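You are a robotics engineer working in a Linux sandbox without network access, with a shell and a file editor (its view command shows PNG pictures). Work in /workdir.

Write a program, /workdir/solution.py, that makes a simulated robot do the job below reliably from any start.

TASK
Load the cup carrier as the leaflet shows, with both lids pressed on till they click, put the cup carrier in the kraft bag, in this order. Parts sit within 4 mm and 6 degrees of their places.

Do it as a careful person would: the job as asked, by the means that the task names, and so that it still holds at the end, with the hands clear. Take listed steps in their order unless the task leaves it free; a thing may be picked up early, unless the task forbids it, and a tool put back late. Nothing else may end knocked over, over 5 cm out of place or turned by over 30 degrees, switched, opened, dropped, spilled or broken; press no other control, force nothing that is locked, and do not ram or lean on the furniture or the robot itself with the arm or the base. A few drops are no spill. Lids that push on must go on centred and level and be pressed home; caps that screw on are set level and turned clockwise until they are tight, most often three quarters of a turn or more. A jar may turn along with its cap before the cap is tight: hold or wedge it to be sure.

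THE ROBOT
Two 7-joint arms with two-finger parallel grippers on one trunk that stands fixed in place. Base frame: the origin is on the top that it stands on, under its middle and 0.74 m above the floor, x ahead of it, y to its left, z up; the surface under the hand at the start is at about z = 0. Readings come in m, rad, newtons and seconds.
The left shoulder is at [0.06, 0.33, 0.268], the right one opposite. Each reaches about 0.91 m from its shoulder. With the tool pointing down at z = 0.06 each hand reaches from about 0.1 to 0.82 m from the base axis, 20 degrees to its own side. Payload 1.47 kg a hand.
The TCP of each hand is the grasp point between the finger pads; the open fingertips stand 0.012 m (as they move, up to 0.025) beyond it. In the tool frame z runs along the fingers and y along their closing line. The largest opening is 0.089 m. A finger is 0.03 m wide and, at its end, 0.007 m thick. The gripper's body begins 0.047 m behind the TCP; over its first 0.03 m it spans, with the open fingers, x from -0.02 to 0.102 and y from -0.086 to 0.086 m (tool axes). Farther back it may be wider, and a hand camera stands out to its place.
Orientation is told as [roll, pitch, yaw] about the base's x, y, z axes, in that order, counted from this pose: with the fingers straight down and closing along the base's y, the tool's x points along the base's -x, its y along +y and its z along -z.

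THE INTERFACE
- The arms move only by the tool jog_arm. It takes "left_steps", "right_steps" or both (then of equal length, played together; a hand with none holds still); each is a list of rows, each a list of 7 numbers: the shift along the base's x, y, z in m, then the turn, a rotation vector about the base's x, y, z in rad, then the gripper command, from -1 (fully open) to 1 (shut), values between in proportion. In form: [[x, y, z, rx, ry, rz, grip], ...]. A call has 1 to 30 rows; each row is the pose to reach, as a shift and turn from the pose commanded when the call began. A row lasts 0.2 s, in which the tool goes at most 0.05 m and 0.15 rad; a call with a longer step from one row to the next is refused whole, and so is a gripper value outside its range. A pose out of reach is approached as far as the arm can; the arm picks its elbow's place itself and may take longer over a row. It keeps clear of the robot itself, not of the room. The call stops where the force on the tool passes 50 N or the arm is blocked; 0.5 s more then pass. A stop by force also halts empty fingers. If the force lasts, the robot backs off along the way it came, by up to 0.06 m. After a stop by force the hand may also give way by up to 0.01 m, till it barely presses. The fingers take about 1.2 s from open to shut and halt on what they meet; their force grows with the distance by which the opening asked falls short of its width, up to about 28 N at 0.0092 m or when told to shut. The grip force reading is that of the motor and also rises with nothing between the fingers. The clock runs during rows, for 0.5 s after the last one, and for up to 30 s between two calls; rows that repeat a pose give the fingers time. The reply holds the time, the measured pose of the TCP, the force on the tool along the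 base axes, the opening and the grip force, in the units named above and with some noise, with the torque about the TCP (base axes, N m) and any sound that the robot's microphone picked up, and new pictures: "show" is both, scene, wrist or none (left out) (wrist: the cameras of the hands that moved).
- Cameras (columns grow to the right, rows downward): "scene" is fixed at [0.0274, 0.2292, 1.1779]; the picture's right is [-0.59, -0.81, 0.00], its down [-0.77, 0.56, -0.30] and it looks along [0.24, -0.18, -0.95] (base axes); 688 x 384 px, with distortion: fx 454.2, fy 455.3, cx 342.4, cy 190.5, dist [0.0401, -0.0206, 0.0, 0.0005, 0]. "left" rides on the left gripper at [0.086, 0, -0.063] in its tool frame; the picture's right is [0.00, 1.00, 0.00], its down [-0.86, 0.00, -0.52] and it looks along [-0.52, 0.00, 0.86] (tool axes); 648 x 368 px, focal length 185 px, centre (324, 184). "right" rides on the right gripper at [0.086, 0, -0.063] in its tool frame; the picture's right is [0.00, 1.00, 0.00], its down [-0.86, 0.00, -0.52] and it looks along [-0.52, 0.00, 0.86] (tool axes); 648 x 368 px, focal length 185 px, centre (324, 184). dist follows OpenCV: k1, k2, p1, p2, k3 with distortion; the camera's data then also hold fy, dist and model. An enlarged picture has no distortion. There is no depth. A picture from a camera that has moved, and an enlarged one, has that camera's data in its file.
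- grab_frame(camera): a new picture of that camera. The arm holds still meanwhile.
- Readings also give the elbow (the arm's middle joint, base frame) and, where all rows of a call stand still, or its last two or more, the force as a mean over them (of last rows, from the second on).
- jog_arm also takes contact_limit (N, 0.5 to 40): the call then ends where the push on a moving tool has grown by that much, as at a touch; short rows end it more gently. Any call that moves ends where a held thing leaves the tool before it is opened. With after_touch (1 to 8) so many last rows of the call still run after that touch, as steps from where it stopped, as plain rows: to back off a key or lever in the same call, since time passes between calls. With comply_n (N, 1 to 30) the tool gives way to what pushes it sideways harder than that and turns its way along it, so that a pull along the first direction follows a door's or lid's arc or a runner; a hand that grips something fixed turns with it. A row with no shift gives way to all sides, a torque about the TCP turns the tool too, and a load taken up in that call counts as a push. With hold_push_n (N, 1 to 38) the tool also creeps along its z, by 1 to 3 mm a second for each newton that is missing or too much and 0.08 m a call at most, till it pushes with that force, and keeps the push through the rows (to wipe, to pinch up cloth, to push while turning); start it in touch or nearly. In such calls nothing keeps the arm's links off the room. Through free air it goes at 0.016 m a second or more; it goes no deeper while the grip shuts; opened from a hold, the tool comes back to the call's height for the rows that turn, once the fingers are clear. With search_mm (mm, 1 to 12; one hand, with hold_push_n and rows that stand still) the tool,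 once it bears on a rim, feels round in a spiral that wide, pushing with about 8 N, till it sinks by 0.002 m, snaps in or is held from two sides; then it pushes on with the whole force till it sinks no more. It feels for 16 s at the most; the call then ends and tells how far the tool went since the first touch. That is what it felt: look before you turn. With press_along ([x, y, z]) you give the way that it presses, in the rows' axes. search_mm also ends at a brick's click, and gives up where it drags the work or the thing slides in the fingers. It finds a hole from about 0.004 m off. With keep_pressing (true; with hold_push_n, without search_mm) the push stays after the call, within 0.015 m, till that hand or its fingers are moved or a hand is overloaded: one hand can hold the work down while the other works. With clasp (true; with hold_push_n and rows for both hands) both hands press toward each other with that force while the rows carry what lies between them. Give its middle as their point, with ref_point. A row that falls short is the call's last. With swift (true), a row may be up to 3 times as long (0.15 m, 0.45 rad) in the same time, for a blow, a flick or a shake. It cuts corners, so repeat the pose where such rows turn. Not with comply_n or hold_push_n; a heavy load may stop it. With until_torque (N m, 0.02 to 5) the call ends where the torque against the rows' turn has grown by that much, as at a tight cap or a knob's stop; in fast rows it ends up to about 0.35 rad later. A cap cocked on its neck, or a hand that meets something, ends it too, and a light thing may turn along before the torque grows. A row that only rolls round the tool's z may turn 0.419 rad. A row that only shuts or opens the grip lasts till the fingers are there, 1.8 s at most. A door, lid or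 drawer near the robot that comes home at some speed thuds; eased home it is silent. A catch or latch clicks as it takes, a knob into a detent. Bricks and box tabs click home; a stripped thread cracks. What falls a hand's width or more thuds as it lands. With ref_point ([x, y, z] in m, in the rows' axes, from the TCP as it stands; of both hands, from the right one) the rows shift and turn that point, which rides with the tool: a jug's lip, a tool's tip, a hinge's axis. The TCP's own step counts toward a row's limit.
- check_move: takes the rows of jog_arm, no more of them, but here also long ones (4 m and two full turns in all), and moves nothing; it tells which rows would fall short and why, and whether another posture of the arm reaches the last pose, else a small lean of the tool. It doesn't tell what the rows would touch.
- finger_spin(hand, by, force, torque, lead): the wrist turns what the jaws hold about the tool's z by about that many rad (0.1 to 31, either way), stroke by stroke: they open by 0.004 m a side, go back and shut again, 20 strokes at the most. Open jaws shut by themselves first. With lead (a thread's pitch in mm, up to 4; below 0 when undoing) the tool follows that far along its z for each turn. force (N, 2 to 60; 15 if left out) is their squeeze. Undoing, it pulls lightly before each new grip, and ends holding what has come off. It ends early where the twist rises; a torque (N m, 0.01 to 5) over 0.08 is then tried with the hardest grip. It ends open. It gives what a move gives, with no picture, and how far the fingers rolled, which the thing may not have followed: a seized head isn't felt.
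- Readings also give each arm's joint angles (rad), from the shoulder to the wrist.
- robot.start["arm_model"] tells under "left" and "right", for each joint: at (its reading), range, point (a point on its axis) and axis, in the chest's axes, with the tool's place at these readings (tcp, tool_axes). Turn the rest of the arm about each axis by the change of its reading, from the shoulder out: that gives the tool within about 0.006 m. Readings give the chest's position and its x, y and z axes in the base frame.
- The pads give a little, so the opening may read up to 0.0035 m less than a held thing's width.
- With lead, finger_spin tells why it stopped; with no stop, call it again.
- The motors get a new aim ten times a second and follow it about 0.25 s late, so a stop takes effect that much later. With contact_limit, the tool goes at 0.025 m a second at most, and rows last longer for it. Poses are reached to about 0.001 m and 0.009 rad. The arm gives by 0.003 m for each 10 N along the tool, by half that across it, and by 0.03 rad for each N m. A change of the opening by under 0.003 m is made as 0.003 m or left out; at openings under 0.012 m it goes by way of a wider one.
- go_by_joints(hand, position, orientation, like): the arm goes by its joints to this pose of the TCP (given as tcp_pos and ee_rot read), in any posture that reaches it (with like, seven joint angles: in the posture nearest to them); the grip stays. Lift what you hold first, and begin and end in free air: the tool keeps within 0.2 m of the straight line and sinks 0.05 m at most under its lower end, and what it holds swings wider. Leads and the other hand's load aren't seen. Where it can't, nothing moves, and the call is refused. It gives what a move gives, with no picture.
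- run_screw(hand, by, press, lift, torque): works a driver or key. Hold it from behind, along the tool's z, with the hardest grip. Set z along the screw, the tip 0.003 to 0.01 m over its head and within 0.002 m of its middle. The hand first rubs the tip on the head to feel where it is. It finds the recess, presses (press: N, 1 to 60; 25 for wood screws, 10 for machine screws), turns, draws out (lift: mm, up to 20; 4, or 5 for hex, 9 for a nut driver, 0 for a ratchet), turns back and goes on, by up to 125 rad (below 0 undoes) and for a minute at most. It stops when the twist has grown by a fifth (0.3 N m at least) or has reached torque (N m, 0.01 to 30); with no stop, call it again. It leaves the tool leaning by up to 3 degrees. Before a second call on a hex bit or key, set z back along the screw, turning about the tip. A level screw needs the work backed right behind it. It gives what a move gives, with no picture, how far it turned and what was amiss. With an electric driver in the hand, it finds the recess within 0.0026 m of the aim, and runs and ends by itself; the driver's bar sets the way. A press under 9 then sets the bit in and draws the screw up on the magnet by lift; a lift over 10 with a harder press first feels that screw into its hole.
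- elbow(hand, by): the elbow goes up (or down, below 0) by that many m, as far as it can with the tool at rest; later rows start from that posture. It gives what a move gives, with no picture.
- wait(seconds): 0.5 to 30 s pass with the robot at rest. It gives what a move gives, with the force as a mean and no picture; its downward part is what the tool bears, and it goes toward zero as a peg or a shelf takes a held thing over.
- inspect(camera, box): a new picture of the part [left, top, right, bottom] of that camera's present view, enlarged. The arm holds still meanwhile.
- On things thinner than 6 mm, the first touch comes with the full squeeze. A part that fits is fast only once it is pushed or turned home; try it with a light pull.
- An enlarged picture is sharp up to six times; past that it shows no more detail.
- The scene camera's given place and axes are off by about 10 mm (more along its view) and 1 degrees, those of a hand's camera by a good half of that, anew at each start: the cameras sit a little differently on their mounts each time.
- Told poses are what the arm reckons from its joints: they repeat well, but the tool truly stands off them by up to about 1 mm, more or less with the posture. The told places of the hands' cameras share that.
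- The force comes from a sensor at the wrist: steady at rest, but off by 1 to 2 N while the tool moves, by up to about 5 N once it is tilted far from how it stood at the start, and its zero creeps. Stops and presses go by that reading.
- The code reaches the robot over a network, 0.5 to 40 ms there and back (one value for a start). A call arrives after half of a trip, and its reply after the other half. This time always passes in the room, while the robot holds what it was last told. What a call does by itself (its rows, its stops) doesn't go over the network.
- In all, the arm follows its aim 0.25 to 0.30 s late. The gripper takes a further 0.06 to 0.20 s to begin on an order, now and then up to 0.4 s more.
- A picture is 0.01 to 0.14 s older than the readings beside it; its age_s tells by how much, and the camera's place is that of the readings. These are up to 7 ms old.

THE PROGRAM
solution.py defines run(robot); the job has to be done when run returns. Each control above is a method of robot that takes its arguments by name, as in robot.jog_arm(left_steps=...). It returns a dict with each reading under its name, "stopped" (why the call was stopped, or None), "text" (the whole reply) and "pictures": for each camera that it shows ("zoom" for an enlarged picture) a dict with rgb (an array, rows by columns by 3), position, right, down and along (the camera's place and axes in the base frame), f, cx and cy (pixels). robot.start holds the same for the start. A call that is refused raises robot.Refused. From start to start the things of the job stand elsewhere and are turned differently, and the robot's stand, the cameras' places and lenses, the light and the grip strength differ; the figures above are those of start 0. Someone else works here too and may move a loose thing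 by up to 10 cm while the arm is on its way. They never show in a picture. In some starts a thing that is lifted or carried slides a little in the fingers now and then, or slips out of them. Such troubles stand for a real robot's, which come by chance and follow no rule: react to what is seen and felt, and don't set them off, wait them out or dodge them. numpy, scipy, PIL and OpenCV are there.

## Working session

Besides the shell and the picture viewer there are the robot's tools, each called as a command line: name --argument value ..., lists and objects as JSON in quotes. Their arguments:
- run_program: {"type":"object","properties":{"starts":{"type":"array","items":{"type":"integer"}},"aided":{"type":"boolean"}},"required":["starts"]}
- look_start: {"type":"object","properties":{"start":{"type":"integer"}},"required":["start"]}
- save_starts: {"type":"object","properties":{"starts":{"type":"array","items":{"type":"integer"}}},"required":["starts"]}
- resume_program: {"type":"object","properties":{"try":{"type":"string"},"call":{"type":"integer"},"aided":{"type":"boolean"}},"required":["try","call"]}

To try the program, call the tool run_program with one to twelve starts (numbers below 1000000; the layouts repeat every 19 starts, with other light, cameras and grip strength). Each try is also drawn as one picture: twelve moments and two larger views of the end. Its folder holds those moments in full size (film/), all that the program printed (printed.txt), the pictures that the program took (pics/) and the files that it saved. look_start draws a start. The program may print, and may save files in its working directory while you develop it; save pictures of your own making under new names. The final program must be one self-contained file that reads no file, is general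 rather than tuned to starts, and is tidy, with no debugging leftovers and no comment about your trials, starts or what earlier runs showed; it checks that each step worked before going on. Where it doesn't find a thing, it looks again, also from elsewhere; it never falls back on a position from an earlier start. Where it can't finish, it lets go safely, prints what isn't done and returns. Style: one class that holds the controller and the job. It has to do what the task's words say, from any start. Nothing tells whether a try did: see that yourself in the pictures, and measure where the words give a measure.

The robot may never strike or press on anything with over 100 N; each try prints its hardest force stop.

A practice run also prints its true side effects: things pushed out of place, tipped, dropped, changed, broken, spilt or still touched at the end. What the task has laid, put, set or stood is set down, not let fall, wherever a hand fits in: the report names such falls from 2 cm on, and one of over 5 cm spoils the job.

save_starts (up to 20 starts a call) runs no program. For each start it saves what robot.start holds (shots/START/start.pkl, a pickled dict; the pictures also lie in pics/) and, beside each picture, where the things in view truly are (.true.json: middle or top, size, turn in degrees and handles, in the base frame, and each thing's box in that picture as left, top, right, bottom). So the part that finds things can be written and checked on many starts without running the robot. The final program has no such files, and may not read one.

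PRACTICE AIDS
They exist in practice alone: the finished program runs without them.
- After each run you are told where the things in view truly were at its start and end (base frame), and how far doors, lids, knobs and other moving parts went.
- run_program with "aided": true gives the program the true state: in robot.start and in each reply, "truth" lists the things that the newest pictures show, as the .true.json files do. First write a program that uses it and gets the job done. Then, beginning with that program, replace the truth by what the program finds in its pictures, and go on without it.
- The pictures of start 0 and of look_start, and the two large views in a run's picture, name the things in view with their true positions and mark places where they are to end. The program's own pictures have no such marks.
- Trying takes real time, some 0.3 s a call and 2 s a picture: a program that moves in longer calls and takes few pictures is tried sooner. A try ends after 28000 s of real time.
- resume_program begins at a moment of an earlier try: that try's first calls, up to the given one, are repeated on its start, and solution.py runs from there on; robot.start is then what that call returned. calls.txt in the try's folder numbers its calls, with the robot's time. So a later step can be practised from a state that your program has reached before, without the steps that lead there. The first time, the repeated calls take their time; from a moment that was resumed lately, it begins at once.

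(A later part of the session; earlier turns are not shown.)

```bash
cd /workdir && cat src/12_edges.py src/15_class.py src/20_kin.py
```

```text
# ---------------------------------------------------------------------------------- their edges

# An edge point has a place, a tangent, a direction in which its mix of colours (tone) rises, a
# direction from which it can be seen (none for the flank of a round body) and a weight for the
# opposite contrast, which an outline can have. Round things are drawn with their x toward the eye.
EDGE = np.dtype([(name, float, 3) for name in ("point", "tangent", "rise", "facing", "tone")] + [("flip", float)])
WHITE, KRAFT, AMBER = np.array([0, 0.4, 0.6]), np.array([0.4, 0.6, 0]), np.array([0, 1.5, -1.5])
RED = np.array([1, -1, 0])


def edge(point, tangent, rise, facing, tone, flip):
    edges = np.zeros(len(point), EDGE)
    for name, value in zip(EDGE.names, (point, tangent, rise, facing, tone, flip)):
        edges[name] = value
    return edges


def ring(radius, height, tone, centre=(0, 0), side=0, flip=0.0):
    """A level circle with more of the tone inside or above it: all of it, its near (1) or its far side (-1)."""
    angles = np.linspace(-1.3, 1.3, int(8 + radius * 400)) if side else np.arange(0, 1, 1 / int(12 + radius * 800)) * 2 * np.pi
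    out = np.c_[np.cos(angles), np.sin(angles), 0 * angles] * (side or 1)
    return edge(radius * out + (*centre, height), np.cross(Z, out), Z if side > 0 else -out, out if side > 0 else Z, tone, flip)


def flanks(low, high, tone, flip=0.5):
    """Both outlines of a round body between two (radius, height) pairs."""
    radius, height = np.linspace(low, high, int(3 + (high[1] - low[1]) * 200))[1:-1].T
    slope = (high[0] - low[0]) / (high[1] - low[1])
    return np.concatenate([edge(np.c_[0 * radius, side * radius, height], (0, side * slope, 1), -side * Y, 0, tone, flip) for side in (1, -1)])


def line(start, end, rise, facing, tone, flip=0.0, trim=0.003):
    along = unit(np.subtract(end, start))
    count = int(2 + 55 * np.linalg.norm(np.subtract(end, start)) ** 0.75)
    return edge(np.linspace(start + trim * along, end - trim * along, count), along, rise, facing, tone, flip)


def square(x, y, height, tone, centre=(0, 0), facing=(0, 1), flip=0.0, trim=0.003):
    """A level rectangle with more of the tone inside, seen from a mix of (outside, above)."""
    corners = np.array([(x, y, 0), (-x, y, 0), (-x, -y, 0), (x, -y, 0), (x, y, 0)]) + (*centre, height)
    return np.concatenate([line(start, end, -out, facing[0] * out + facing[1] * Z, tone, flip, trim)
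                           for start, end, out in zip(corners, corners[1:], (Y, -X, -Y, X))])


def uprights(x, y, low, high, tone, centre=(0, 0), flip=0.5):
    """The upright edges of a thin slab that lies along x, as seen on each of its two faces."""
    return np.concatenate([line(np.add((end * x, face * y, low), (*centre, 0)), np.add((end * x, face * y, high), (*centre, 0)),
                                -end * X, face * Y, tone, flip) for end in (1, -1) for face in (1, -1)])


def turned(frame, edges):
    edges = edges.copy()
    edges["point"] = moved(frame, edges["point"])
    for name in ("tangent", "rise", "facing"):
        edges[name] = edges[name] @ frame[:3, :3].T
    return edges


# The first list of each kind holds the edges that the search looks for, the second those that only sharpen the fit.
CURVES = {
    "vial": ([ring(0.0113, 0.069, WHITE, flip=0.4)],
             [ring(0.0113, 0.0557, WHITE - AMBER, side=1), flanks((0.0113, 0.056), (0.0113, 0.069), WHITE),
              flanks((0.0108, 0), (0.0108, 0.056), AMBER, 0.2), ring(0.0108, 0.0013, AMBER, side=1, flip=0.2)]),
    "cup": ([ring(0.0303, 0.115, WHITE, flip=0.4), ring(0.0252, 0.115, -WHITE), ring(0.0224, 0.115, WHITE), ring(0.0079, 0.115, -WHITE)],
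            [ring(0.0285, 0.102, WHITE, side=1), ring(0.0277, 0.0866, -WHITE, side=1), ring(0.0263, 0.0594, WHITE, side=1),
             flanks((0.0263, 0.06), (0.0277, 0.086), WHITE), flanks((0.0225, 0), (0.0256, 0.058), -WHITE)]),
    "lid": ([ring(0.0322, 0.0057, WHITE, flip=0.3), ring(0.0038, 0.015, -WHITE, flip=0.4)],
            [ring(0.0322, 0, WHITE, side=1, flip=0.5), ring(0.0249, 0.0197, WHITE, flip=0.5), ring(0.0208, 0.0197, -WHITE, flip=0.5)]),
    "straw": ([ring(0.0043, 0.15, WHITE, flip=0.4)],
              [ring(0.005, 0.13, WHITE, side=1), ring(0.005, 0.1222, -WHITE, side=1), flanks((0.005, 0.13), (0.005, 0.15), WHITE),
               flanks((0.005, 0), (0.005, 0.122), WHITE), ring(0.0045, 0.001, WHITE, side=1, flip=0.4)]),
    "napkin": ([square(0.025, 0.007, 0.0894, WHITE, flip=0.4, trim=0.002)],
               [square(0.025, 0.007, 0.0565, WHITE, facing=(1, 0)), square(0.025, 0.007, 0.03, -WHITE, facing=(1, 0)),
                square(0.025, 0.007, 0, WHITE, facing=(1, 0), flip=0.4), uprights(0.025, 0.007, 0.056, 0.09, WHITE),
                uprights(0.025, 0.007, 0, 0.03, WHITE)]),
    "stand": ([square(0.095, 0.0275, 0.0393, KRAFT, trim=0.008)], [square(0.095, 0.0275, 0.0005, AMBER, facing=(1, 0), trim=0.008)]),
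    "carrier": ([square(0.097, 0.057, 0.0494, KRAFT), square(0.027, 0.009, 0.0494, -KRAFT, (0, 0.036))]
                + [ring(radius, 0.0494, -KRAFT, (side * x, y)) for side in (1, -1)
                   for x, y, radius in ((0.049, 0.036, 0.0119), (0.08, 0.036, 0.0061), (0.0515, -0.0175, 0.0265))],
                [ring(0.0335, 0.0504, -side * RED, (side * 0.0515, -0.0175)) for side in (1, -1)]
                + [line((x, -0.049, 0.177), (x, 0.021, 0.177), -np.sign(x) * X, Z, KRAFT, 0.4, 0.01) for x in (0.003, -0.003)]),
    "bag": ([square(0.079, 0.118, 0.0005, AMBER / 2 + KRAFT / 2)], []),
    "leaflet": ([turned(BOARD, square(0.21, 0.1485, 0, WHITE, (0, 0.1485), trim=0.006))], []),
}
EDGES = {kind: np.concatenate(first + second) for kind, (first, second) in CURVES.items()}

# How freely a fit may shift a thing along x, y and z and turn it about them; in the fingers, those of the tool.
STANDING = np.array([0.02, 0.02, 1e-6, 1e-6, 1e-6, 0.2])
NEARBY = np.array([0.02, 0.02, 0.0005, 1e-6, 1e-6, 0.2])
LEANING = np.array([0.005, 0.005, 0.002, 0.02, 0.02, 0.03])
GRIPPED = np.array([0.003, 0.0005, 0.003, 0.004, 0.04, 0.004])
FINGER_ROW = 242
class Thing:
    """Something on the table, or seated in another thing, its base."""

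    def __init__(self, kind, place, base=None, colour=None):
        self.kind, self.place, self.base, self.colour = kind, place, base, colour

    @property
    def frame(self):
        return self.base.frame @ self.place if self.base else self.place

    @frame.setter
    def frame(self, frame):
        self.place = np.linalg.inv(self.base.frame) @ frame if self.base else frame

    def rests_on(self, other):
        """Whether it is the other thing or goes along with it."""
        return self is other or bool(self.base and self.base.rests_on(other))


class View:
    """A picture from a hand's camera, with the hand as it stood."""

    def __init__(self, hand, picture, tool, opening):
        self.hand, self.tool, self.fingers = hand, tool, placed(tool, fingers(opening))
        axes = np.transpose([picture[name] for name in ("right", "down", "along")])
        self.told = pose(picture["position"], Rotation.from_matrix(axes).as_rotvec())
        self.focal, self.centre = picture["f"], np.array([picture["cx"], picture["cy"]]) - 0.5
        self.rgb = picture["rgb"]
        self.size = np.array(self.rgb.shape[1::-1])
        self.features = None


class Missing(Exception):
    """The things given are not seen where they were."""


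class Unfinished(Exception):
    """The job cannot go on."""


class Packer:
    """Drives the two arms and does the job with them."""

    def __init__(self, robot):
        self.robot, self.reply = robot, robot.start
        self.arms = {hand: self.build_arm(hand) for hand in SIDE}
        for hand, arm in self.arms.items():
            arm.stops = np.array([self.folded(hand, bearing, *spot) for bearing in np.arange(-1.6, 2.9, 0.4)
                                  for spot in ((0.15, 0.58), (0.3, 0.45), (0.48, 0.45))])
            arm.other = self.folded(OTHER[hand], 2.8, 0.35, 0.5)
        self.working = "left"
        self.opening = dict.fromkeys(SIDE, OPEN)
        self.mounts = {hand: np.zeros(6) for hand in SIDE}
        self.things = []
        self.held = None
        self.vouched = []
        self.hover = 0.3

    # ------------------------------------------------------------------------------ readings

    def call(self, control, **arguments):
        self.reply = getattr(self.robot, control)(**arguments)

    def all(self, kind):
        return [thing for thing in self.things if thing.kind == kind]

    def joints(self, hand):
        return np.array(self.reply[hand + "_joint angles"])

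    def tool(self, hand):
        turn = Rotation.from_euler("xyz", self.reply[hand + "_ee_rot"]).as_rotvec()
        return pose(self.reply[hand + "_tcp_pos"], turn) @ DOWN


    # ------------------------------------------------------------------------------ kinematics

    def build_arm(self, hand):
        """The arm's joints, tool and cover of spheres with all joints at zero, in the base frame."""
        model = self.robot.start["arm_model"][hand]
        chest = pose(self.reply["chest position"])
        chest[:3, :3] = np.transpose(self.reply["chest axes"])
        tool = pose(model["tcp"])
        tool[:3, :3] = Rotation.from_matrix(np.transpose(model["tool_axes"])).as_matrix()
        low, high = np.transpose(model["range"])
        arm = SimpleNamespace(points=moved(chest, np.array(model["point"])), tool=chest @ tool, low=low, high=high,
                              axes=unit(np.array(model["axis"]) @ chest[:3, :3].T))
        frames = self.link_frames(arm, -np.array([model["at"]]))[0]
        arm.points = np.array([moved(frame, point) for frame, point in zip(frames, arm.points)])
        arm.axes = np.einsum("nij,nj->ni", frames[:7, :3, :3], arm.axes)
        arm.tool = frames[7] @ arm.tool
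        arm.shoulder = arm.points[1]
        covers = [beads(start, end, radius) for _, start, end, radius in LINKS]
        arm.beads = np.vstack(covers) * [1, SIDE[hand], 1, 1] + np.r_[arm.shoulder, 0]
        arm.links = np.repeat([link[0] for link in LINKS], [len(cover) for cover in covers])
        return arm

    @staticmethod
    def link_frames(arm, postures):
        """For each posture, how the base and the seven links have moved from the zero posture."""
        frames = [np.tile(np.eye(4), (len(postures), 1, 1))]
        for point, axis, angles in zip(arm.points, arm.axes, postures.T):
            cross = np.cross(np.eye(3), axis)
            joint = frames[0].copy()
            joint[:, :3, :3] += np.sin(angles)[:, None, None] * cross + (1 - np.cos(angles))[:, None, None] * (cross @ cross)
            joint[:, :3, 3] = point - joint[:, :3, :3] @ point
            frames.append(frames[-1] @ joint)
        return np.stack(frames, 1)

    def tool_at(self, hand, postures):
        return self.link_frames(self.arms[hand], np.atleast_2d(postures))[:, 7] @ self.arms[hand].tool

    def solve(self, hand, tools, seeds, rounds=45):
        """Postures near the seeds that reach the tool poses, and which of them do."""
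        arm, postures = self.arms[hand], np.array(seeds, float)
        for _ in range(rounds):
            frames = self.link_frames(arm, postures)
            reached = frames[:, 7] @ arm.tool
            axes = np.einsum("nkij,kj->nki", frames[:, :7, :3, :3], arm.axes)
            points = np.einsum("nkij,kj->nki", frames[:, :7, :3, :3], arm.points) + frames[:, :7, :3, 3]
            error = np.c_[tools[..., :3, 3] - reached[:, :3, 3], 0.3 * turn_between(reached, tools)]
            effect = np.concatenate([np.cross(axes, reached[:, None, :3, 3] - points), 0.3 * axes], 2)
            normal = np.swapaxes(effect, 1, 2) @ effect + 1e-4 * np.eye(6)
            step = (effect @ np.linalg.solve(normal, error[..., None]))[..., 0]
            step /= np.maximum(1, np.abs(step).max(1, keepdims=True) / 0.3)
            postures = np.clip(postures + step, arm.low + 0.05, arm.high - 0.05)
        return postures, np.linalg.norm(error, axis=1) < 5e-4

    def plain_posture(self, hand, tool):
        """The elbow-up posture for a tool pose, or None."""
        offset = tool[:3, 3] - self.arms[hand].shoulder
        bearing = -SIDE[hand] * np.arctan2(offset[1], offset[0])
        postures, good = self.solve(hand, tool, [[bearing, 0, 0, 1.6, 0, 1.6, roll] for roll in (-2, 0, 2)])
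        return min(postures[good], key=lambda q: abs(q[2]) + abs(q[4]), default=None)

    def folded(self, hand, bearing, reach, height, roll=0.0):
        """A posture with the tool upright, so far from the shoulder on a bearing counted outward."""
        arm = self.arms[hand]
        tool = pose(arm.shoulder * [1, 1, 0] + [reach, 0, height], Z * np.pi) @ DOWN
        posture = self.solve(hand, tool, [[0, 0, 0, 1.6, 0, 1.6, 0]])[0][0]
        return posture + [-bearing, 0, 0, 0, 0, 0, roll]

    # ------------------------------------------------------------------------------ clearance

    def spheres(self, hand, postures, opening, load=None):
        """Centres for each posture, radii and link numbers of the spheres that cover an arm and its load."""
        arm = self.arms[hand]
        extra = hand_beads(opening) if load is None else np.vstack([hand_beads(opening), load])
        cover = np.vstack([arm.beads, np.c_[moved(arm.tool, extra[:, :3]), extra[:, 3]]])
        links = np.r_[arm.links, np.full(len(extra), 7)]
        frames = self.link_frames(arm, np.atleast_2d(postures))
        centres = np.concatenate([cover[links == k, :3] @ np.swapaxes(frames[:, k, :3, :3], 1, 2) + frames[:, k, None, :3, 3]
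                                  for k in range(8)], 1)
        return centres, cover[:, 3], links

    def robot_gap(self, hand, postures, opening, load=None, other=None):
        """For each posture, the least gap between the arm and the rest of the robot."""
        centres, radii, links = self.spheres(hand, postures, opening, load)
        far, far_radii, _ = self.spheres(OTHER[hand], self.joints(OTHER[hand]) if other is None else other, OPEN)
        fixed = np.vstack([MAST, np.c_[far[0], far_radii]])
        moving = links > 1
        apart = links[moving, None] - links >= np.where(links[moving, None] == 7, 3, 4)
        reach = radii[moving, None] + np.r_[np.where(links < 5, radii, -1), fixed[:, 3]]
        reach[:, :len(links)][~apart] = -1
        return np.array([(cdist(own[moving], np.vstack([own, fixed[:, :3]])) - reach).min() for own in centres])

    def room_gap(self, hand, postures, opening, solids, load=None, first_link=2, last_link=7):
        """For each posture, the least gap between these links of the arm and the solids."""
        centres, radii, links = self.spheres(hand, postures, opening, load)
        chosen = (links >= first_link) & (links <= last_link)
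        return (distance(centres[:, chosen], solids) - radii[chosen]).min(1)
```

```bash
cd /workdir && cat src/30_motion.py src/40_plan.py
```

```text
    def obstacles(self, *leave_out):
        """The solids of all known things but the held one and these, with the wall behind the leaflet."""
        gone = leave_out + ((self.held.thing,) if self.held else ())
        extra = {"leaflet": [WALL], "bag": [] if any(thing.kind == "carrier" for thing in gone) else [BAG_HANDLES]}
        return [solid for thing in self.things if not any(thing.rests_on(other) for other in gone)
                for solid in placed(thing.frame, SOLIDS[thing.kind] + extra.get(thing.kind, []))] + ([] if self.all("leaflet") else UNSEEN)

    def transit_gap(self, hand, postures):
        """For each posture, how much room is left beyond what a move through free air needs."""
        load = self.held.beads if self.held else None
        low = block((-2, 2), (-2, 2), (-1, 0.165 if self.all("bag") else 0.275))
        gap = np.minimum(self.robot_gap(hand, postures, self.opening[hand], load) - ROBOT_MARGIN,
                         self.room_gap(hand, postures, self.opening[hand], self.obstacles() + [TABLE], load) - 0.02)
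        gap = np.minimum(gap, self.room_gap(hand, postures, self.opening[hand], [low], load, first_link=7))
        if self.held:
            upright = (self.tool_at(hand, postures) @ self.held.grasp)[:, 2, 2]
            gap = np.minimum(gap, 0.1 * (upright - np.cos(self.held.lean)))
        return gap

    # ------------------------------------------------------------------------------ motion

    def rows(self, hand, target, step):
        start = self.tool(hand)
        change = np.r_[target[:3, 3] - start[:3, 3], turn_between(start, target)]
        count = int(min(max(np.linalg.norm(change[:3]) / step, np.linalg.norm(change[3:]) / 0.14), 29)) + 1
        return {hand + "_steps": [[*(change * (k + 1) / count).tolist(), 1 - 2 * self.opening[hand] / OPEN] for k in range(count)]}

    def glide(self, hand, target, step=0.04, **options):
        """Move the tool along a straight line; tells whether it got there."""
        self.call("jog_arm", **self.rows(hand, target, step), **options)
        return not self.reply["stopped"] and np.linalg.norm(self.tool(hand)[:3, 3] - target[:3, 3]) < 0.003

    def grip(self, hand, opening):
        """Drive the fingers to an opening; gives the opening that they reach."""
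        self.opening[hand] = opening
        self.call("jog_arm", **{hand + "_steps": [[0, 0, 0, 0, 0, 0, 1 - 2 * opening / OPEN]] * 2})
        return self.reply[hand + "_grip_width"]

    def swing(self, hand, posture):
        """Turn the joints evenly toward a posture, as far as the tool stays near a straight line."""
        for share in (1, 0.5, 0.3, 0.15):
            postures = self.joints(hand) + np.outer(np.linspace(0, share, 12), posture - self.joints(hand))
            tools = self.tool_at(hand, postures)
            points = tools[:, :3, 3]
            stray = cdist(points, np.linspace(points[0], points[-1], 12)).min(1).max()
            if stray < 0.15 and points[:, 2].min() > points[[0, -1], 2].min() - 0.035:
                break
        angles = Rotation.from_matrix((tools[-1] @ DOWN)[:3, :3]).as_euler("xyz")
        try:
            self.call("go_by_joints", hand=hand, position=points[-1].tolist(), orientation=angles.tolist(), like=postures[-1].tolist())
        except self.robot.Refused:
            return 0
        return share if not self.reply["stopped"] and np.abs(self.joints(hand) - postures[-1]).max() < 0.7 else 0

    def route(self, hand, goal, barred=()):
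        """The postures of the shortest free way to a goal posture, or None."""
        start = self.joints(hand)
        ends = np.array([start, goal])
        lifted, good = self.solve(hand, pose(Z * 0.12) @ self.tool_at(hand, ends), ends)
        stops = [self.arms[hand].stops + np.r_[np.zeros(6), roll] for roll in ends[:, 6]]
        nodes = np.vstack([ends, lifted[good], *stops])
        need = np.minimum(self.transit_gap(hand, ends) - 0.003, 0)
        queue, done = [(0.0, 0.0, [0])], set()
        while queue:
            _, length, path = heapq.heappop(queue)
            if path[-1] in done:
                continue
            if len(path) > 1:
                leg = nodes[path[-2:]]
                between = np.linspace(*leg, int(np.abs(leg[1] - leg[0]).max() / 0.1) + 2)
                least = min(need[0] * (path[-2] == 0), need[1] * (path[-1] == 1))
                if any(np.abs(leg[1] - other).max() < 0.01 for other in barred if len(path) == 2) or any(
                        self.transit_gap(hand, between[k::4]).min() < least for k in range(min(4, len(between)))):
                    continue
            if path[-1] == 1:
                return nodes[path[1:]]
            done.add(path[-1])
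            ahead = length + 0.4 + np.linalg.norm(nodes - nodes[path[-1]], axis=1)
            for node in set(range(len(nodes))) - done if len(path) < 5 else {1}:
                heapq.heappush(queue, (ahead[node] + np.linalg.norm(nodes[node] - goal), ahead[node], path + [node]))
        return None

    def travel(self, hand, goal):
        """Take an arm through free air to a posture; tells whether it got there."""
        barred = []
        for _ in range(16):
            way = self.route(hand, goal, barred)
            if way is None:
                break
            share = self.swing(hand, way[0])
            if share == 1 and len(way) == 1:
                return True
            if share == 0:
                barred.append(way[0])
        return False

    def park(self, hand):
        """Swing an arm behind the table, out of the other's way."""
        posture = self.folded(hand, 2.8, 0.35, 0.5, self.joints(hand)[6])
        if np.abs(posture - self.joints(hand)).max() > 0.3 and not self.travel(hand, posture):
            raise Unfinished(f"the {hand} arm finds no way to its resting place")

    def use(self, hand):
        self.park(OTHER[hand])
        self.working = hand

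    # ------------------------------------------------------------------------------ planning

    @staticmethod
    def hand_room(tools, opening, rise, solids):
        """For each tool pose, the least gap between the hand and the solids on its way straight up."""
        cloud = skin(HAND_BODY + HAND_CAMERA + fingers(opening), 0.012)
        near = [solid for solid in solids if distance(tools[0, :3, 3] + np.outer((0, 0.1, 0.2), Z), [solid]).min() < 0.25]
        points = cloud @ np.swapaxes(tools[:, :3, :3], 1, 2) + tools[:, None, :3, 3]
        return np.min([distance(points + Z * up, near).min(1) for up in np.linspace(0, rise, 4) ** 2 / rise], 0)

    def station(self, hand, thing, frames, way, opening, solids):
        """The best tool pose for holding a thing in one of these frames and the posture above it, or None.

        Its margin runs from 0, where something only just clears, to 1, where all has ample room.
        """
        arm, tools = self.arms[hand], frames @ way.tool
        rise = HOVER[thing.kind] - frames[0, 2, 3]
        offset = tools[0, :3, 3] - arm.shoulder
        if np.hypot(*offset[:2]) > 0.72 + 0.25 * np.hypot(*way.tool[:2, 2]):
            return None
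        margin = np.minimum((self.hand_room(tools, opening, rise, solids) - 0.003) / 0.012, 1)
        seeds = [[-SIDE[hand] * np.arctan2(offset[1], offset[0]) - swivel, -0.3, swivel, 1.9, 0, 1.5, roll]
                 for swivel, roll in ((0, -1.6), (0, 1.6), (0.6, -1.5), (-0.6, -1.5), (0.6, 1.5), (-0.6, 1.5))]
        tools, margin = np.repeat(tools, len(seeds), 0), np.repeat(margin, len(seeds))
        postures = above = np.resize(seeds, (len(tools), 7))
        load = self.load_beads(thing, np.linalg.inv(way.tool)) - [0, 0, 0, 0.025]
        for up in np.linspace(rise, 0, 5):
            keep = margin > 0
            if not keep.any():
                return None
            tools, margin, above = tools[keep], margin[keep], above[keep]
            postures, good = self.solve(hand, pose(Z * up) @ tools, postures[keep], 25 if up == rise else 6)
            if up == rise:
                above = postures
            slack = np.minimum(np.minimum(postures - arm.low, arm.high - postures).min(1), postures[:, 3] - 0.5)
            gaps = np.minimum(self.robot_gap(hand, postures, opening, load, arm.other),
                              self.room_gap(hand, postures, opening, solids + [TABLE], last_link=6))
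            margin = np.min([margin, np.where(good, (slack - 0.05) / 0.15, -1), (gaps - 0.017) / 0.025], 0)
        merit = np.sqrt(np.maximum(margin, 0)) - 0.1 * np.abs(above[:, [2, 4]]).sum(1) - 0.01 * np.abs(above[:, 6])
        best = np.argmax(merit - (margin <= 0))
        return SimpleNamespace(margin=margin[best], merit=merit[best], tool=tools[best], above=above[best]) if margin[best] > 0 else None

    @staticmethod
    def load_beads(thing, grasp):
        """Spheres, in the tool frame, round a thing that is held so."""
        return np.c_[moved(grasp, BEADS[thing.kind][:, :3]), BEADS[thing.kind][:, 3]]

    def picks(self, thing):
        """The hands, holds and stations that can take a thing up, plainest holds first."""
        solids = self.obstacles(thing)
        frames = upright(thing.frame, HOLDS[thing.kind][0].point) @ SPINS.get(thing.kind, ROUND)[:1 if thing.kind == "carrier" else None]
        for way in HOLDS[thing.kind]:
            for hand in (self.working, OTHER[self.working]):
                pick = self.station(hand, thing, frames, way, way.spread, solids)
                if pick:
                    yield hand, way, pick

    def plan(self, thing, targets, picks, turn_round=True):
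        """The best of these picks that also brings the thing to one of the target frames, or None."""
        solids, best = self.obstacles(thing), None
        spins = SPINS.get(thing.kind, ROUND)[:None if turn_round else 1]
        for hand, way, pick in picks:
            handicap = way.cost + 0.1 * (hand != self.working)
            if best and best.merit > 0.95 - way.cost:
                break
            for number, target in enumerate(targets):
                if not best or pick.merit - handicap > best.merit:
                    place = self.station(hand, thing, target @ spins, way, way.width + RELEASE, solids)
                    merit = place and 0.75 * min(pick.merit, place.merit) + 0.25 * max(pick.merit, place.merit) - handicap
                    if place and (not best or merit > best.merit):
                        best = SimpleNamespace(merit=merit, hand=hand, way=way, pick=pick, place=place, number=number)
        return best

    def free_spots(self, carrier, hand):
        """Frames on the table where the carrier has room and this hand can load it, the roomiest first."""
        bag = self.all("bag")[0]
        grid = np.stack(np.meshgrid(np.arange(-0.2, 0.2, 0.02), np.arange(0.15, 0.7, 0.02), [0]), -1).reshape(-1, 3)
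        frames = np.array([pose(point) @ ROUND for point in moved(bag.frame, grid)]).reshape(-1, 4, 4)
        bases = [solid for arm in self.arms.values() for solid in placed(pose(arm.shoulder * [1, 1, 0]), [post(0.07, 0, 0.4)])]
        solids = self.obstacles(carrier) + bases + [block((-0.15, 0.08), (-0.05, 0.05), (0, 0.4))]
        room = np.inf
        for points, least in ((skin([block((-0.097, 0.097), (-0.057, 0.057), (0.01, 0.01))], 0.03)[::2], 0.008),
                              (np.array([(x, y, 0.2) for x in (-0.07, 0, 0.07) for y in (-0.02, 0.05)]), 0.08)):
            gaps = distance(points @ np.swapaxes(frames[:, :3, :3], 1, 2) + frames[:, None, :3, 3], solids).min(1)
            room = np.minimum(room, gaps - least)
        reach = {side: np.linalg.norm(frames[:, :2, 3] - arm.shoulder[:2], axis=1) for side, arm in self.arms.items()}
        merit = np.minimum(room, 0.03) - 0.1 * np.abs(reach[hand] - 0.38) - 0.05 * np.maximum(reach[OTHER[hand]] - 0.55, 0)
        merit[room < 0] = -np.inf
        while np.isfinite(merit.max()):
            frame = frames[np.argmax(merit)]
            yield frame
            merit[(np.linalg.norm(frames[:, :2, 3] - frame[:2, 3], axis=1) < 0.06) & (frames[:, :3, 0] @ frame[:3, 0] > 0.8)] = -np.inf

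    def plan_carrier_shift(self, part, seats):
        """A spot for the carrier where a part that does not go in here would, and the plan that takes it there."""
        carrier = self.all("carrier")[0]
        here, lifts = carrier.place, list(self.picks(carrier))
        carrier.place = pose(-Z)
        hand = max(self.picks(part), key=lambda pick: pick[2].merit, default=[self.working])[0]
        for frame in islice(self.free_spots(carrier, hand), 12):
            carrier.place = frame
            loading = self.plan(part, [base.frame @ place for base, place in seats], self.picks(part))
            carrier.place = here
            shift = loading and loading.place.margin > 0.1 and self.plan(carrier, [frame], lifts, turn_round=False)
            if shift:
                return frame, shift
        carrier.place = here
        return None, None
```

```bash
cd /workdir && cat src/50_see.py src/60_find.py
```

```text
    # ------------------------------------------------------------------------------ cameras

    def camera(self, view):
        mount = self.mounts[view.hand]
        return view.told @ pose(mount[:3], mount[3:])

    def project(self, view, points):
        """Pixels and depths of points."""
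        camera = self.camera(view)
        local = (points - camera[:3, 3]) @ camera[:3, :3]
        return view.focal * local[..., :2] / np.maximum(local[..., 2:], 1e-3) + view.centre, local[..., 2]

    def calibrate(self, hand, views):
        """Find how a camera truly sits on its hand: the rays to a feature in two pictures have to meet."""
        sift, matcher, pairs = cv2.SIFT_create(500, contrastThreshold=0.015, enable_precise_upscale=True), cv2.BFMatcher(), []
        for view in views:
            if view.features is None:
                grey = (255 * (cv2.cvtColor(view.rgb, cv2.COLOR_RGB2GRAY) / 255) ** 0.6).astype(np.uint8)
                keys, codes = sift.detectAndCompute(grey, None)
                view.features = np.array([(*(key.pt - view.centre) / view.focal, 1) for key in keys]), codes
        for (i, one), (j, two) in combinations(enumerate(view.features for view in views), 2):
            if min(len(one[0]), len(two[0])) > 2:
                pairs += [(i, j, *one[0][best.queryIdx], *two[0][best.trainIdx])
                          for best, second in matcher.knnMatch(one[1], two[1], k=2) if best.distance < 0.72 * second.distance]
        pairs, told = np.array(pairs).reshape(-1, 8), np.array([view.told for view in views])
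        pairs = pairs[np.abs(pairs[:, 2:4] - pairs[:, 5:7]).max(1) > 0.02]

        def misses(mount):
            one, two = (told @ pose(mount[:3], mount[3:]))[pairs[:, :2].T.astype(int)]
            rays = [np.einsum("nij,nj->ni", camera[:, :3, :3], ray) for camera, ray in ((one, pairs[:, 2:5]), (two, pairs[:, 5:]))]
            base, normal = two[:, :3, 3] - one[:, :3, 3], np.cross(*rays)
            lines = [np.einsum("nij,ni->nj", camera[:, :3, :2], np.cross(base, ray)) for camera, ray in zip((two, one), rays)]
            depth = (np.cross(base, rays[1]) * normal).sum(1) / (normal ** 2).sum(1)
            return views[0].focal * (base * normal).sum(1) / np.linalg.norm(np.hstack(lines), axis=1), one[:, 2, 3] + depth * rays[0][:, 2]

        mount = np.zeros(6)
        miss, height = misses(mount)
        pairs = pairs[(np.abs(miss) < 20) & (height > -0.9) & (height < 0.28)]
        for scale in (5, 2, 1, 0.5):
            mount = least_squares(lambda mount: np.r_[misses(mount)[0], 40 * mount], mount, loss="cauchy", f_scale=scale, x_scale=0.01).x
        self.mounts[hand] = mount
        return np.count_nonzero(np.abs(misses(mount)[0]) < 1)

    # ------------------------------------------------------------------------------ measuring

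    def edges_in(self, view, kind, frame, others):
        """The edges that a view can show of a thing in this frame, past the other solids."""
        eye = self.camera(view)[:3, 3]
        edges, local = EDGES[kind].copy(), moved(np.linalg.inv(frame), eye)
        if kind in ("vial", "cup", "lid", "straw"):
            flank = ~edges["facing"].any(1)
            points, tangents = edges["point"][flank], edges["tangent"][flank]
            sine = (points[:, 1] + tangents[:, 1] * (local[2] - points[:, 2])) / np.hypot(*local[:2])
            edges["point"][flank, :2] = points[:, 1:2] * np.c_[sine, np.sqrt(np.maximum(1 - sine ** 2, 0))]
            edges["facing"][flank] = (np.abs(sine) < 0.8)[:, None] * unit(X + Z * local[2] / np.hypot(*local[:2]))
            edges = turned(pose(turn=Z * np.arctan2(local[1], local[0])), edges)
        pixels, depth = self.project(view, moved(frame, edges["point"]))
        sight = unit(local - edges["point"])
        edges = edges[(depth > 0.03) & (depth < 0.6) & (np.abs(pixels - view.size / 2) < view.size / 2 - 4).all(1)
                      & ((sight * edges["facing"]).sum(1) > 0.1) & (np.abs((sight * edges["tangent"]).sum(1)) < 0.97)]
        for solids, grown in ((placed(frame, SOLIDS[kind]), -0.0052), (others + view.fingers, 0.001)):
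            if len(edges):
                edges = edges[~hidden(moved(frame, edges["point"]), eye, solids, grown)]
        return edges

    def match(self, view, edges, reach):
        """For each edge point, the nearest step in the picture across it.

        Gives how far off it is in pixels, its contrast from 0 to 1, and the pixels per m by which a
        shift of the point, along each base axis, moves it that way.
        """
        pixels, depth = self.project(view, edges["point"])
        axes = self.camera(view)[:3, :3]
        effect = (view.focal * axes.T[:2] - (pixels - view.centre)[:, :, None] * axes.T[2]) / depth[:, None, None]
        across = unit(np.einsum("nij,nj->ni", effect, edges["tangent"]))[:, ::-1] * [1, -1]
        across *= np.sign(np.einsum("ni,nij,nj->n", across, effect, edges["rise"]))[:, None]
        span = max(reach * view.focal / depth.mean(), 1.5)
        step = max(span / 10, 0.6)
        offsets = step * np.arange(-int(span / step) - 5, int(span / step) + 6)
        grid = (pixels[:, None] + offsets[:, None] * across[:, None]).astype(np.float32)
        along = across[:, None, ::-1].astype(np.float32) * np.float32([1, -1])
        colours = np.mean([cv2.remap(view.rgb, grid + aside * along, None, cv2.INTER_LINEAR, borderMode=cv2.BORDER_REPLICATE)
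                           for aside in (-1, 0, 1)], 0)
        slope = gaussian_filter1d(np.einsum("nkc,nc->nk", colours, edges["tone"]), 1.3, order=1) * 5 / (colours.mean((1, 2))[:, None] + 15)
        slope = np.maximum(slope, -slope * edges["flip"][:, None])
        before, middle, after = slope[:, :-2], slope[:, 1:-1], slope[:, 2:]
        merit = np.tanh(2 * middle) * (middle >= before) * (middle > after) * np.exp(-0.7 * (offsets[1:-1] / span) ** 2)
        best = np.arange(len(edges)), merit.argmax(1)
        shift = 0.5 * (after - before)[best] / np.maximum((2 * middle - before - after)[best], 1e-9)
        found = merit[best] > 0
        return (offsets[1:-1][best[1]] + step * shift) * found, np.tanh(2 * middle[best]) * found, np.einsum("ni,nij->nj", across, effect)

    @staticmethod
    def settle(effects, misses, weights, scale, leeway, offset):
        """The change that best removes the misses, outliers aside, within a leeway about an earlier value."""
        change, scale = np.zeros(len(leeway)), np.maximum(scale, 0.35)
        for ease in (3, 2, 1.4, 1, 1):
            trust = weights / (1 + ((misses - effects @ change) / (ease * scale)) ** 2) ** 2 / (4 * scale) ** 2
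            change = np.linalg.solve(effects.T * trust @ effects + np.diag(leeway ** -2.0), effects.T * trust @ misses - offset / leeway ** 2)
        return change

    def sightings(self, thing, views):
        """The views that show a thing, each with the edges that it shows."""
        others = [solid for other in self.things if other is not thing for solid in placed(other.frame, SOLIDS[other.kind])]
        return [(view, edges) for view in views for edges in [self.edges_in(view, thing.kind, thing.frame, others)] if len(edges) > 4]

    def evidence(self, frame, sightings, reach):
        """The points, misses, contrasts and effects of all edges seen of a thing in this frame."""
        parts = [(edges["point"], *self.match(view, edges, reach)) for view, own in sightings for edges in [turned(frame, own)]]
        return [np.concatenate(column) for column in zip(*parts)]

    def fit(self, thing, views, reach, leeway=STANDING, axes=np.eye(3)):
        """Move a thing to where the views show it, from at most reach away; gives how well they agree, 0 to 1.

        The leeway tells how freely it may shift along and turn about each of the axes.
        """
        frame, total, sightings = thing.frame, np.zeros(6), self.sightings(thing, views)
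        if sum(len(edges) for _, edges in sightings) < 12:
            return 0.0
        for reach in np.geomspace(reach, 0.0015, 3 + int(reach > 0.005) + int(reach > 0.015)):
            points, misses, contrasts, effects = self.evidence(frame, sightings, reach)
            pivot, density = points.mean(0), np.linalg.norm(effects, axis=1)
            effects = np.c_[effects @ axes, np.cross(points - pivot, effects) @ axes]
            change = self.settle(effects, misses, contrasts, 0.25 * reach * density, leeway, total)
            frame, total = pose(pivot + axes @ change[:3], axes @ change[3:]) @ pose(-pivot) @ frame, total + change
        thing.frame = frame
        return float(np.mean(contrasts * (np.abs(misses - effects @ change) < np.maximum(0.0012 * density, 0.8))))

    def refine_mount(self, hand, views):
        """Correct a camera's mount by the edges of the known things."""
        effects, misses, contrasts = [], [], []
        for thing in self.things:
            for view, edges in self.sightings(thing, [view for view in views if view.hand == hand and thing.kind not in ("bag", "leaflet")]):
                points, miss, contrast, effect = self.evidence(thing.frame, [(view, edges)], 0.003)
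                camera = self.camera(view)
                effects += list(-np.c_[effect @ camera[:3, :3], np.cross(points - camera[:3, 3], effect) @ camera[:3, :3]])
                misses, contrasts = misses + list(miss), contrasts + list(contrast)
        if effects:
            self.mounts[hand] += self.settle(np.array(effects), np.array(misses), np.array(contrasts), 0.6, np.repeat([0.001, 0.002], 3), 0)

    # ------------------------------------------------------------------------------ searching

    def slopes(self, views, corner, cells, cell, height, tone):
        """How a tone changes along x and y on a level grid, as a mean over the views."""
        sums, x, y = np.zeros((3, *cells), np.float32), *(corner[k] + cell * np.arange(cells[k], dtype=np.float32) for k in (0, 1))
        for view in views:
            camera = self.camera(view)
            lens = np.array([[view.focal, 0, view.centre[0]], [0, view.focal, view.centre[1]], Z])
            mapping = lens @ camera[:3, :3].T @ np.c_[cell * Y, cell * X, np.r_[corner, height] - camera[:3, 3]]
            plane = cv2.warpPerspective(cv2.cvtColor(view.rgb[:FINGER_ROW], cv2.COLOR_RGB2RGBA), mapping, tuple(cells[::-1]),
                                        flags=cv2.INTER_LINEAR | cv2.WARP_INVERSE_MAP).astype(np.float32)
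            mixed = cv2.GaussianBlur(cv2.transform(plane, np.array([[*tone, 0], [1 / 3, 1 / 3, 1 / 3, 0], [0, 0, 0, 1 / 255]])), (5, 5), 0.9)
            mixed, level, inside = cv2.split(mixed)
            slope = np.array([cv2.Sobel(mixed, -1, *order) for order in ((0, 1), (1, 0))]) / (level + 15)
            rise = np.float32(camera[2, 3] - height)
            span = np.sqrt((x[:, None] - np.float32(camera[0, 3])) ** 2 + (y - np.float32(camera[1, 3])) ** 2 + rise ** 2)
            ahead = np.add.outer(mapping[2, 1] * np.arange(cells[0]), mapping[2, 0] * np.arange(cells[1])) > 0.03 - mapping[2, 2]
            weight = (cv2.erode(inside, None) > 0.999) * ahead * rise / span * np.minimum(0.35 / span, 1) ** 2
            sums[:2] += slope * (weight / np.sqrt(1 + (slope ** 2).sum(0)))
            sums[2] += weight
        return sums[:2] / (sums[2] + 0.4)

    def candidates(self, kind, views, low, high, count):
        """The frames between two corners on the table where the views look most like such a thing."""
        edges = np.concatenate(CURVES[kind][0])
        size = np.linalg.norm(edges["point"][:, :2], axis=1).max()
        cell = 0.002 if size < 0.05 else 0.003 if size < 0.13 else 0.006
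        border, cells = int(size / cell) + 2, ((np.array(high) - low) / cell).astype(int)
        levels = [(round(point[2], 3), tuple(tone)) for point, tone in zip(edges["point"], edges["tone"])]
        fields = {level: self.slopes(views, np.subtract(low, border * cell), cells + 2 * border, cell, *level) for level in set(levels)}
        best, yaws = np.zeros((2, *cells), np.float32)
        for yaw in np.radians(np.arange(0, {"carrier": 360, "leaflet": 360, "stand": 180, "bag": 180}.get(kind, 1), 4)):
            score, shape = np.zeros(cells, np.float32), turned(pose(turn=Z * yaw), edges)
            for (i, j), rise, level in zip(np.rint(shape["point"][:, :2] / cell).astype(int) + border, unit(shape["rise"][:, :2]), levels):
                for slope, share in zip(fields[level], rise):
                    cv2.scaleAdd(slope[i:i + cells[0], j:j + cells[1]], share / len(edges), score, score)
            yaws[score > best] = yaw
            best = np.maximum(best, score)
        peaks = np.argwhere((best == maximum_filter(best, int(max(size, 0.02) / cell))) & (best > 0.02))
        peaks = sorted(peaks, key=lambda peak: -best[tuple(peak)])[:count]
        return [pose((*(low + cell * peak), 0), Z * yaws[tuple(peak)]) for peak in peaks]

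    def find(self, kind, views, low, high):
        """Things of a kind that the views show between two corners, clear of the known ones, the surest first."""
        found = [Thing(kind, frame) for frame in self.candidates(kind, views, low, high, 6)]
        scores = {thing: self.fit(thing, views, 0.02 if kind in ("leaflet", "bag") else 0.006) for thing in found}
        for thing in sorted(found, key=scores.get, reverse=True):
            solids = [solid for other in self.things for solid in placed(other.frame, SOLIDS[other.kind])]
            if scores[thing] > SURE and distance(moved(thing.frame, skin(SOLIDS[kind], 0.02)), solids).min() > -0.004:
                if kind == "bag" and thing.frame[0, 0] < 0:
                    thing.frame = thing.frame @ ROUND[12]
                yield thing

    def redness(self, cup, views):
        """How much redder than green the dot on a cup looks."""
        values = []
        for view in views:
            pixels, depth = self.project(view, moved(cup.frame, np.array([(0, 0, 0.115), (0.015, 0, 0.115)])))
            if depth[0] > 0.05 and (np.abs(pixels - view.size / 2) < view.size / 2 - 2).all():
                dot, white = view.rgb[tuple(np.rint(pixels).astype(int).T[::-1])] + 10.0
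                values.append(RED @ (dot / white))
        return np.median(values)

    # ------------------------------------------------------------------------------ looking

    def look(self):
        hand = self.working
        self.call("wait", seconds=0.5)
        return View(hand, self.robot.grab_frame(camera=hand)["pictures"][hand], self.tool(hand), self.reply[hand + "_grip_width"])

    def close_up(self, view, thing):
        """An enlarged picture of a thing from where a view was just taken."""
        pixels, _ = self.project(view, moved(thing.frame, skin(SOLIDS[thing.kind][:1 if thing.kind == "carrier" else None], 0.02)))
        low, high = np.clip([pixels.min(0) - 10, pixels.max(0) + 10], 0, view.size)
        half = np.maximum((high - low) / 2, view.size / 10)
        middle = np.clip((low + high) / 2, half, view.size - half)
        box = np.r_[middle - half, middle + half].astype(int).tolist()
        return View(view.hand, self.robot.inspect(camera=view.hand, box=box)["pictures"]["zoom"], view.tool, self.reply[view.hand + "_grip_width"])

    def sweep(self, hand, spot):
        """Views from all round a spot on the table."""
        self.use(hand)
        postures = []
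        for k in range(5):
            stance = (pose((0, 0.2 if self.held.thing.kind == "carrier" else 0.05, HOVER[self.held.thing.kind])) @ np.linalg.inv(self.held.grasp)
                      if self.held else pose(Z * 0.34, Y * 0.25 * (k % 3 - 1)) @ DOWN)
            posture = self.plain_posture(hand, pose((*spot, 0), Z * (0.4 * np.pi * k + 3 * spot[1])) @ stance)
            if posture is not None and self.transit_gap(hand, posture[None])[0] > 0:
                postures.append(posture)
        postures.sort(key=lambda posture: posture[6], reverse=bool(self.joints(hand)[6] > 0))
        return [self.look() for posture in postures if self.travel(hand, posture)]

    def survey(self):
        """Calibrate both cameras and find all things, looking from more spots until none is missing."""
        views, near = [], np.array([-0.15, -0.75])
        for hand, spots in SPOTS.items():
            own = self.sweep(hand, spots[0]) + self.sweep(hand, spots[1])
            if self.calibrate(hand, own) < 40:
                raise Unfinished(f"the {hand} camera shows too little to be calibrated")
            views += own
        self.things = list(islice(self.find("leaflet", views, near, (0.8, 0.9)), 1))
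        for more in ([("left", 2), ("left", 3)], [("left", 4), ("right", 3), ("right", 2)], [("right", 4)]):
            views += [view for hand, number in more for view in self.sweep(hand, SPOTS[hand][number])]
            self.things = []
            for kind, count in COUNTS.items():
                for thing in islice(self.find(kind, views, near, (0.8 if kind == "leaflet" else 0.62, 0.85)), count):
                    self.things.append(thing)
            missing = [kind for kind, count in COUNTS.items() if len(self.all(kind)) < count]
            if not missing:
                break
        else:
            raise Unfinished("not found: " + ", ".join(missing))
        stand = self.all("stand")[0]
        stocks = [[Thing(kind, turn @ pose(place), stand) for kind, place in STOCK] for turn in ROUND[::12]]
        self.things += max(stocks, key=lambda stock: sum(self.fit(thing, views, 0.004, LEANING) for thing in stock))
        for _ in range(2):
            for hand in SIDE:
                self.refine_mount(hand, views)
            for thing in self.things:
                self.fit(thing, views, 0.004, LEANING if thing.base else STANDING)
        for cup, colour in zip(sorted(self.all("cup"), key=lambda cup: self.redness(cup, views)), ("green", "red")):
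            cup.colour = colour

    def watch(self, thing):
        """Measure a thing from where the hand stands, and see that those around it are still in place."""
        view, missing = self.look(), []
        for other in self.things:
            if (other.base or other.kind == "leaflet" or self.held and other is self.held.thing
                    or np.linalg.norm(other.frame[:2, 3] - thing.frame[:2, 3]) > 0.3):
                continue
            before, shown = other.place, sum(len(edges) for _, edges in self.sightings(other, [view])) / len(EDGES[other.kind])
            score = self.fit(other, [view], 0.006)
            if score < SURE:
                other.place = before
                if shown > 0.35 and other not in self.vouched:
                    missing.append(other)
        if missing:
            raise Missing(*missing)
        before, leeway = thing.place, LEANING if thing.base and thing.kind != "carrier" else NEARBY
        if thing.kind != "bag" and self.fit(thing, [self.close_up(view, thing)], 0.004, leeway) < SURE:
            thing.place = before
            if thing not in self.vouched:
                raise Missing(thing)
        return view

    def find_again(self, thing):
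        """Look for a thing from all round its last place, and from farther spots if need be."""
        last, views = thing.frame, []
        hand = self.working if self.held else min(SIDE, key=lambda side: np.linalg.norm(last[:3, 3] - self.arms[side].shoulder))
        home = self.arms[hand].shoulder[:2] + (0.25, 0)
        self.vouched.append(thing)
        for share, radius in ((0, 0.13), (0.5, 0.13), (1, 0.3)):
            views += self.sweep(hand, last[:2, 3] + share * (home - last[:2, 3]))
            if len(views) < 3:
                continue
            if self.fit(thing, views, 0.006, LEANING if thing.base else STANDING) > SURE + 0.07:
                return True
            thing.frame = last
            everything, self.things = self.things, [other for other in self.things if not other.rests_on(thing)]
            found = next(self.find(thing.kind, views, last[:2, 3] - radius, last[:2, 3] + radius), None)
            self.things = everything
            if found:
                backward = thing.kind == "stand" and found.frame[:3, 0] @ last[:3, 0] < 0
                thing.base, thing.place = None, found.frame @ ROUND[12 * backward]
                return True
        return False
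```

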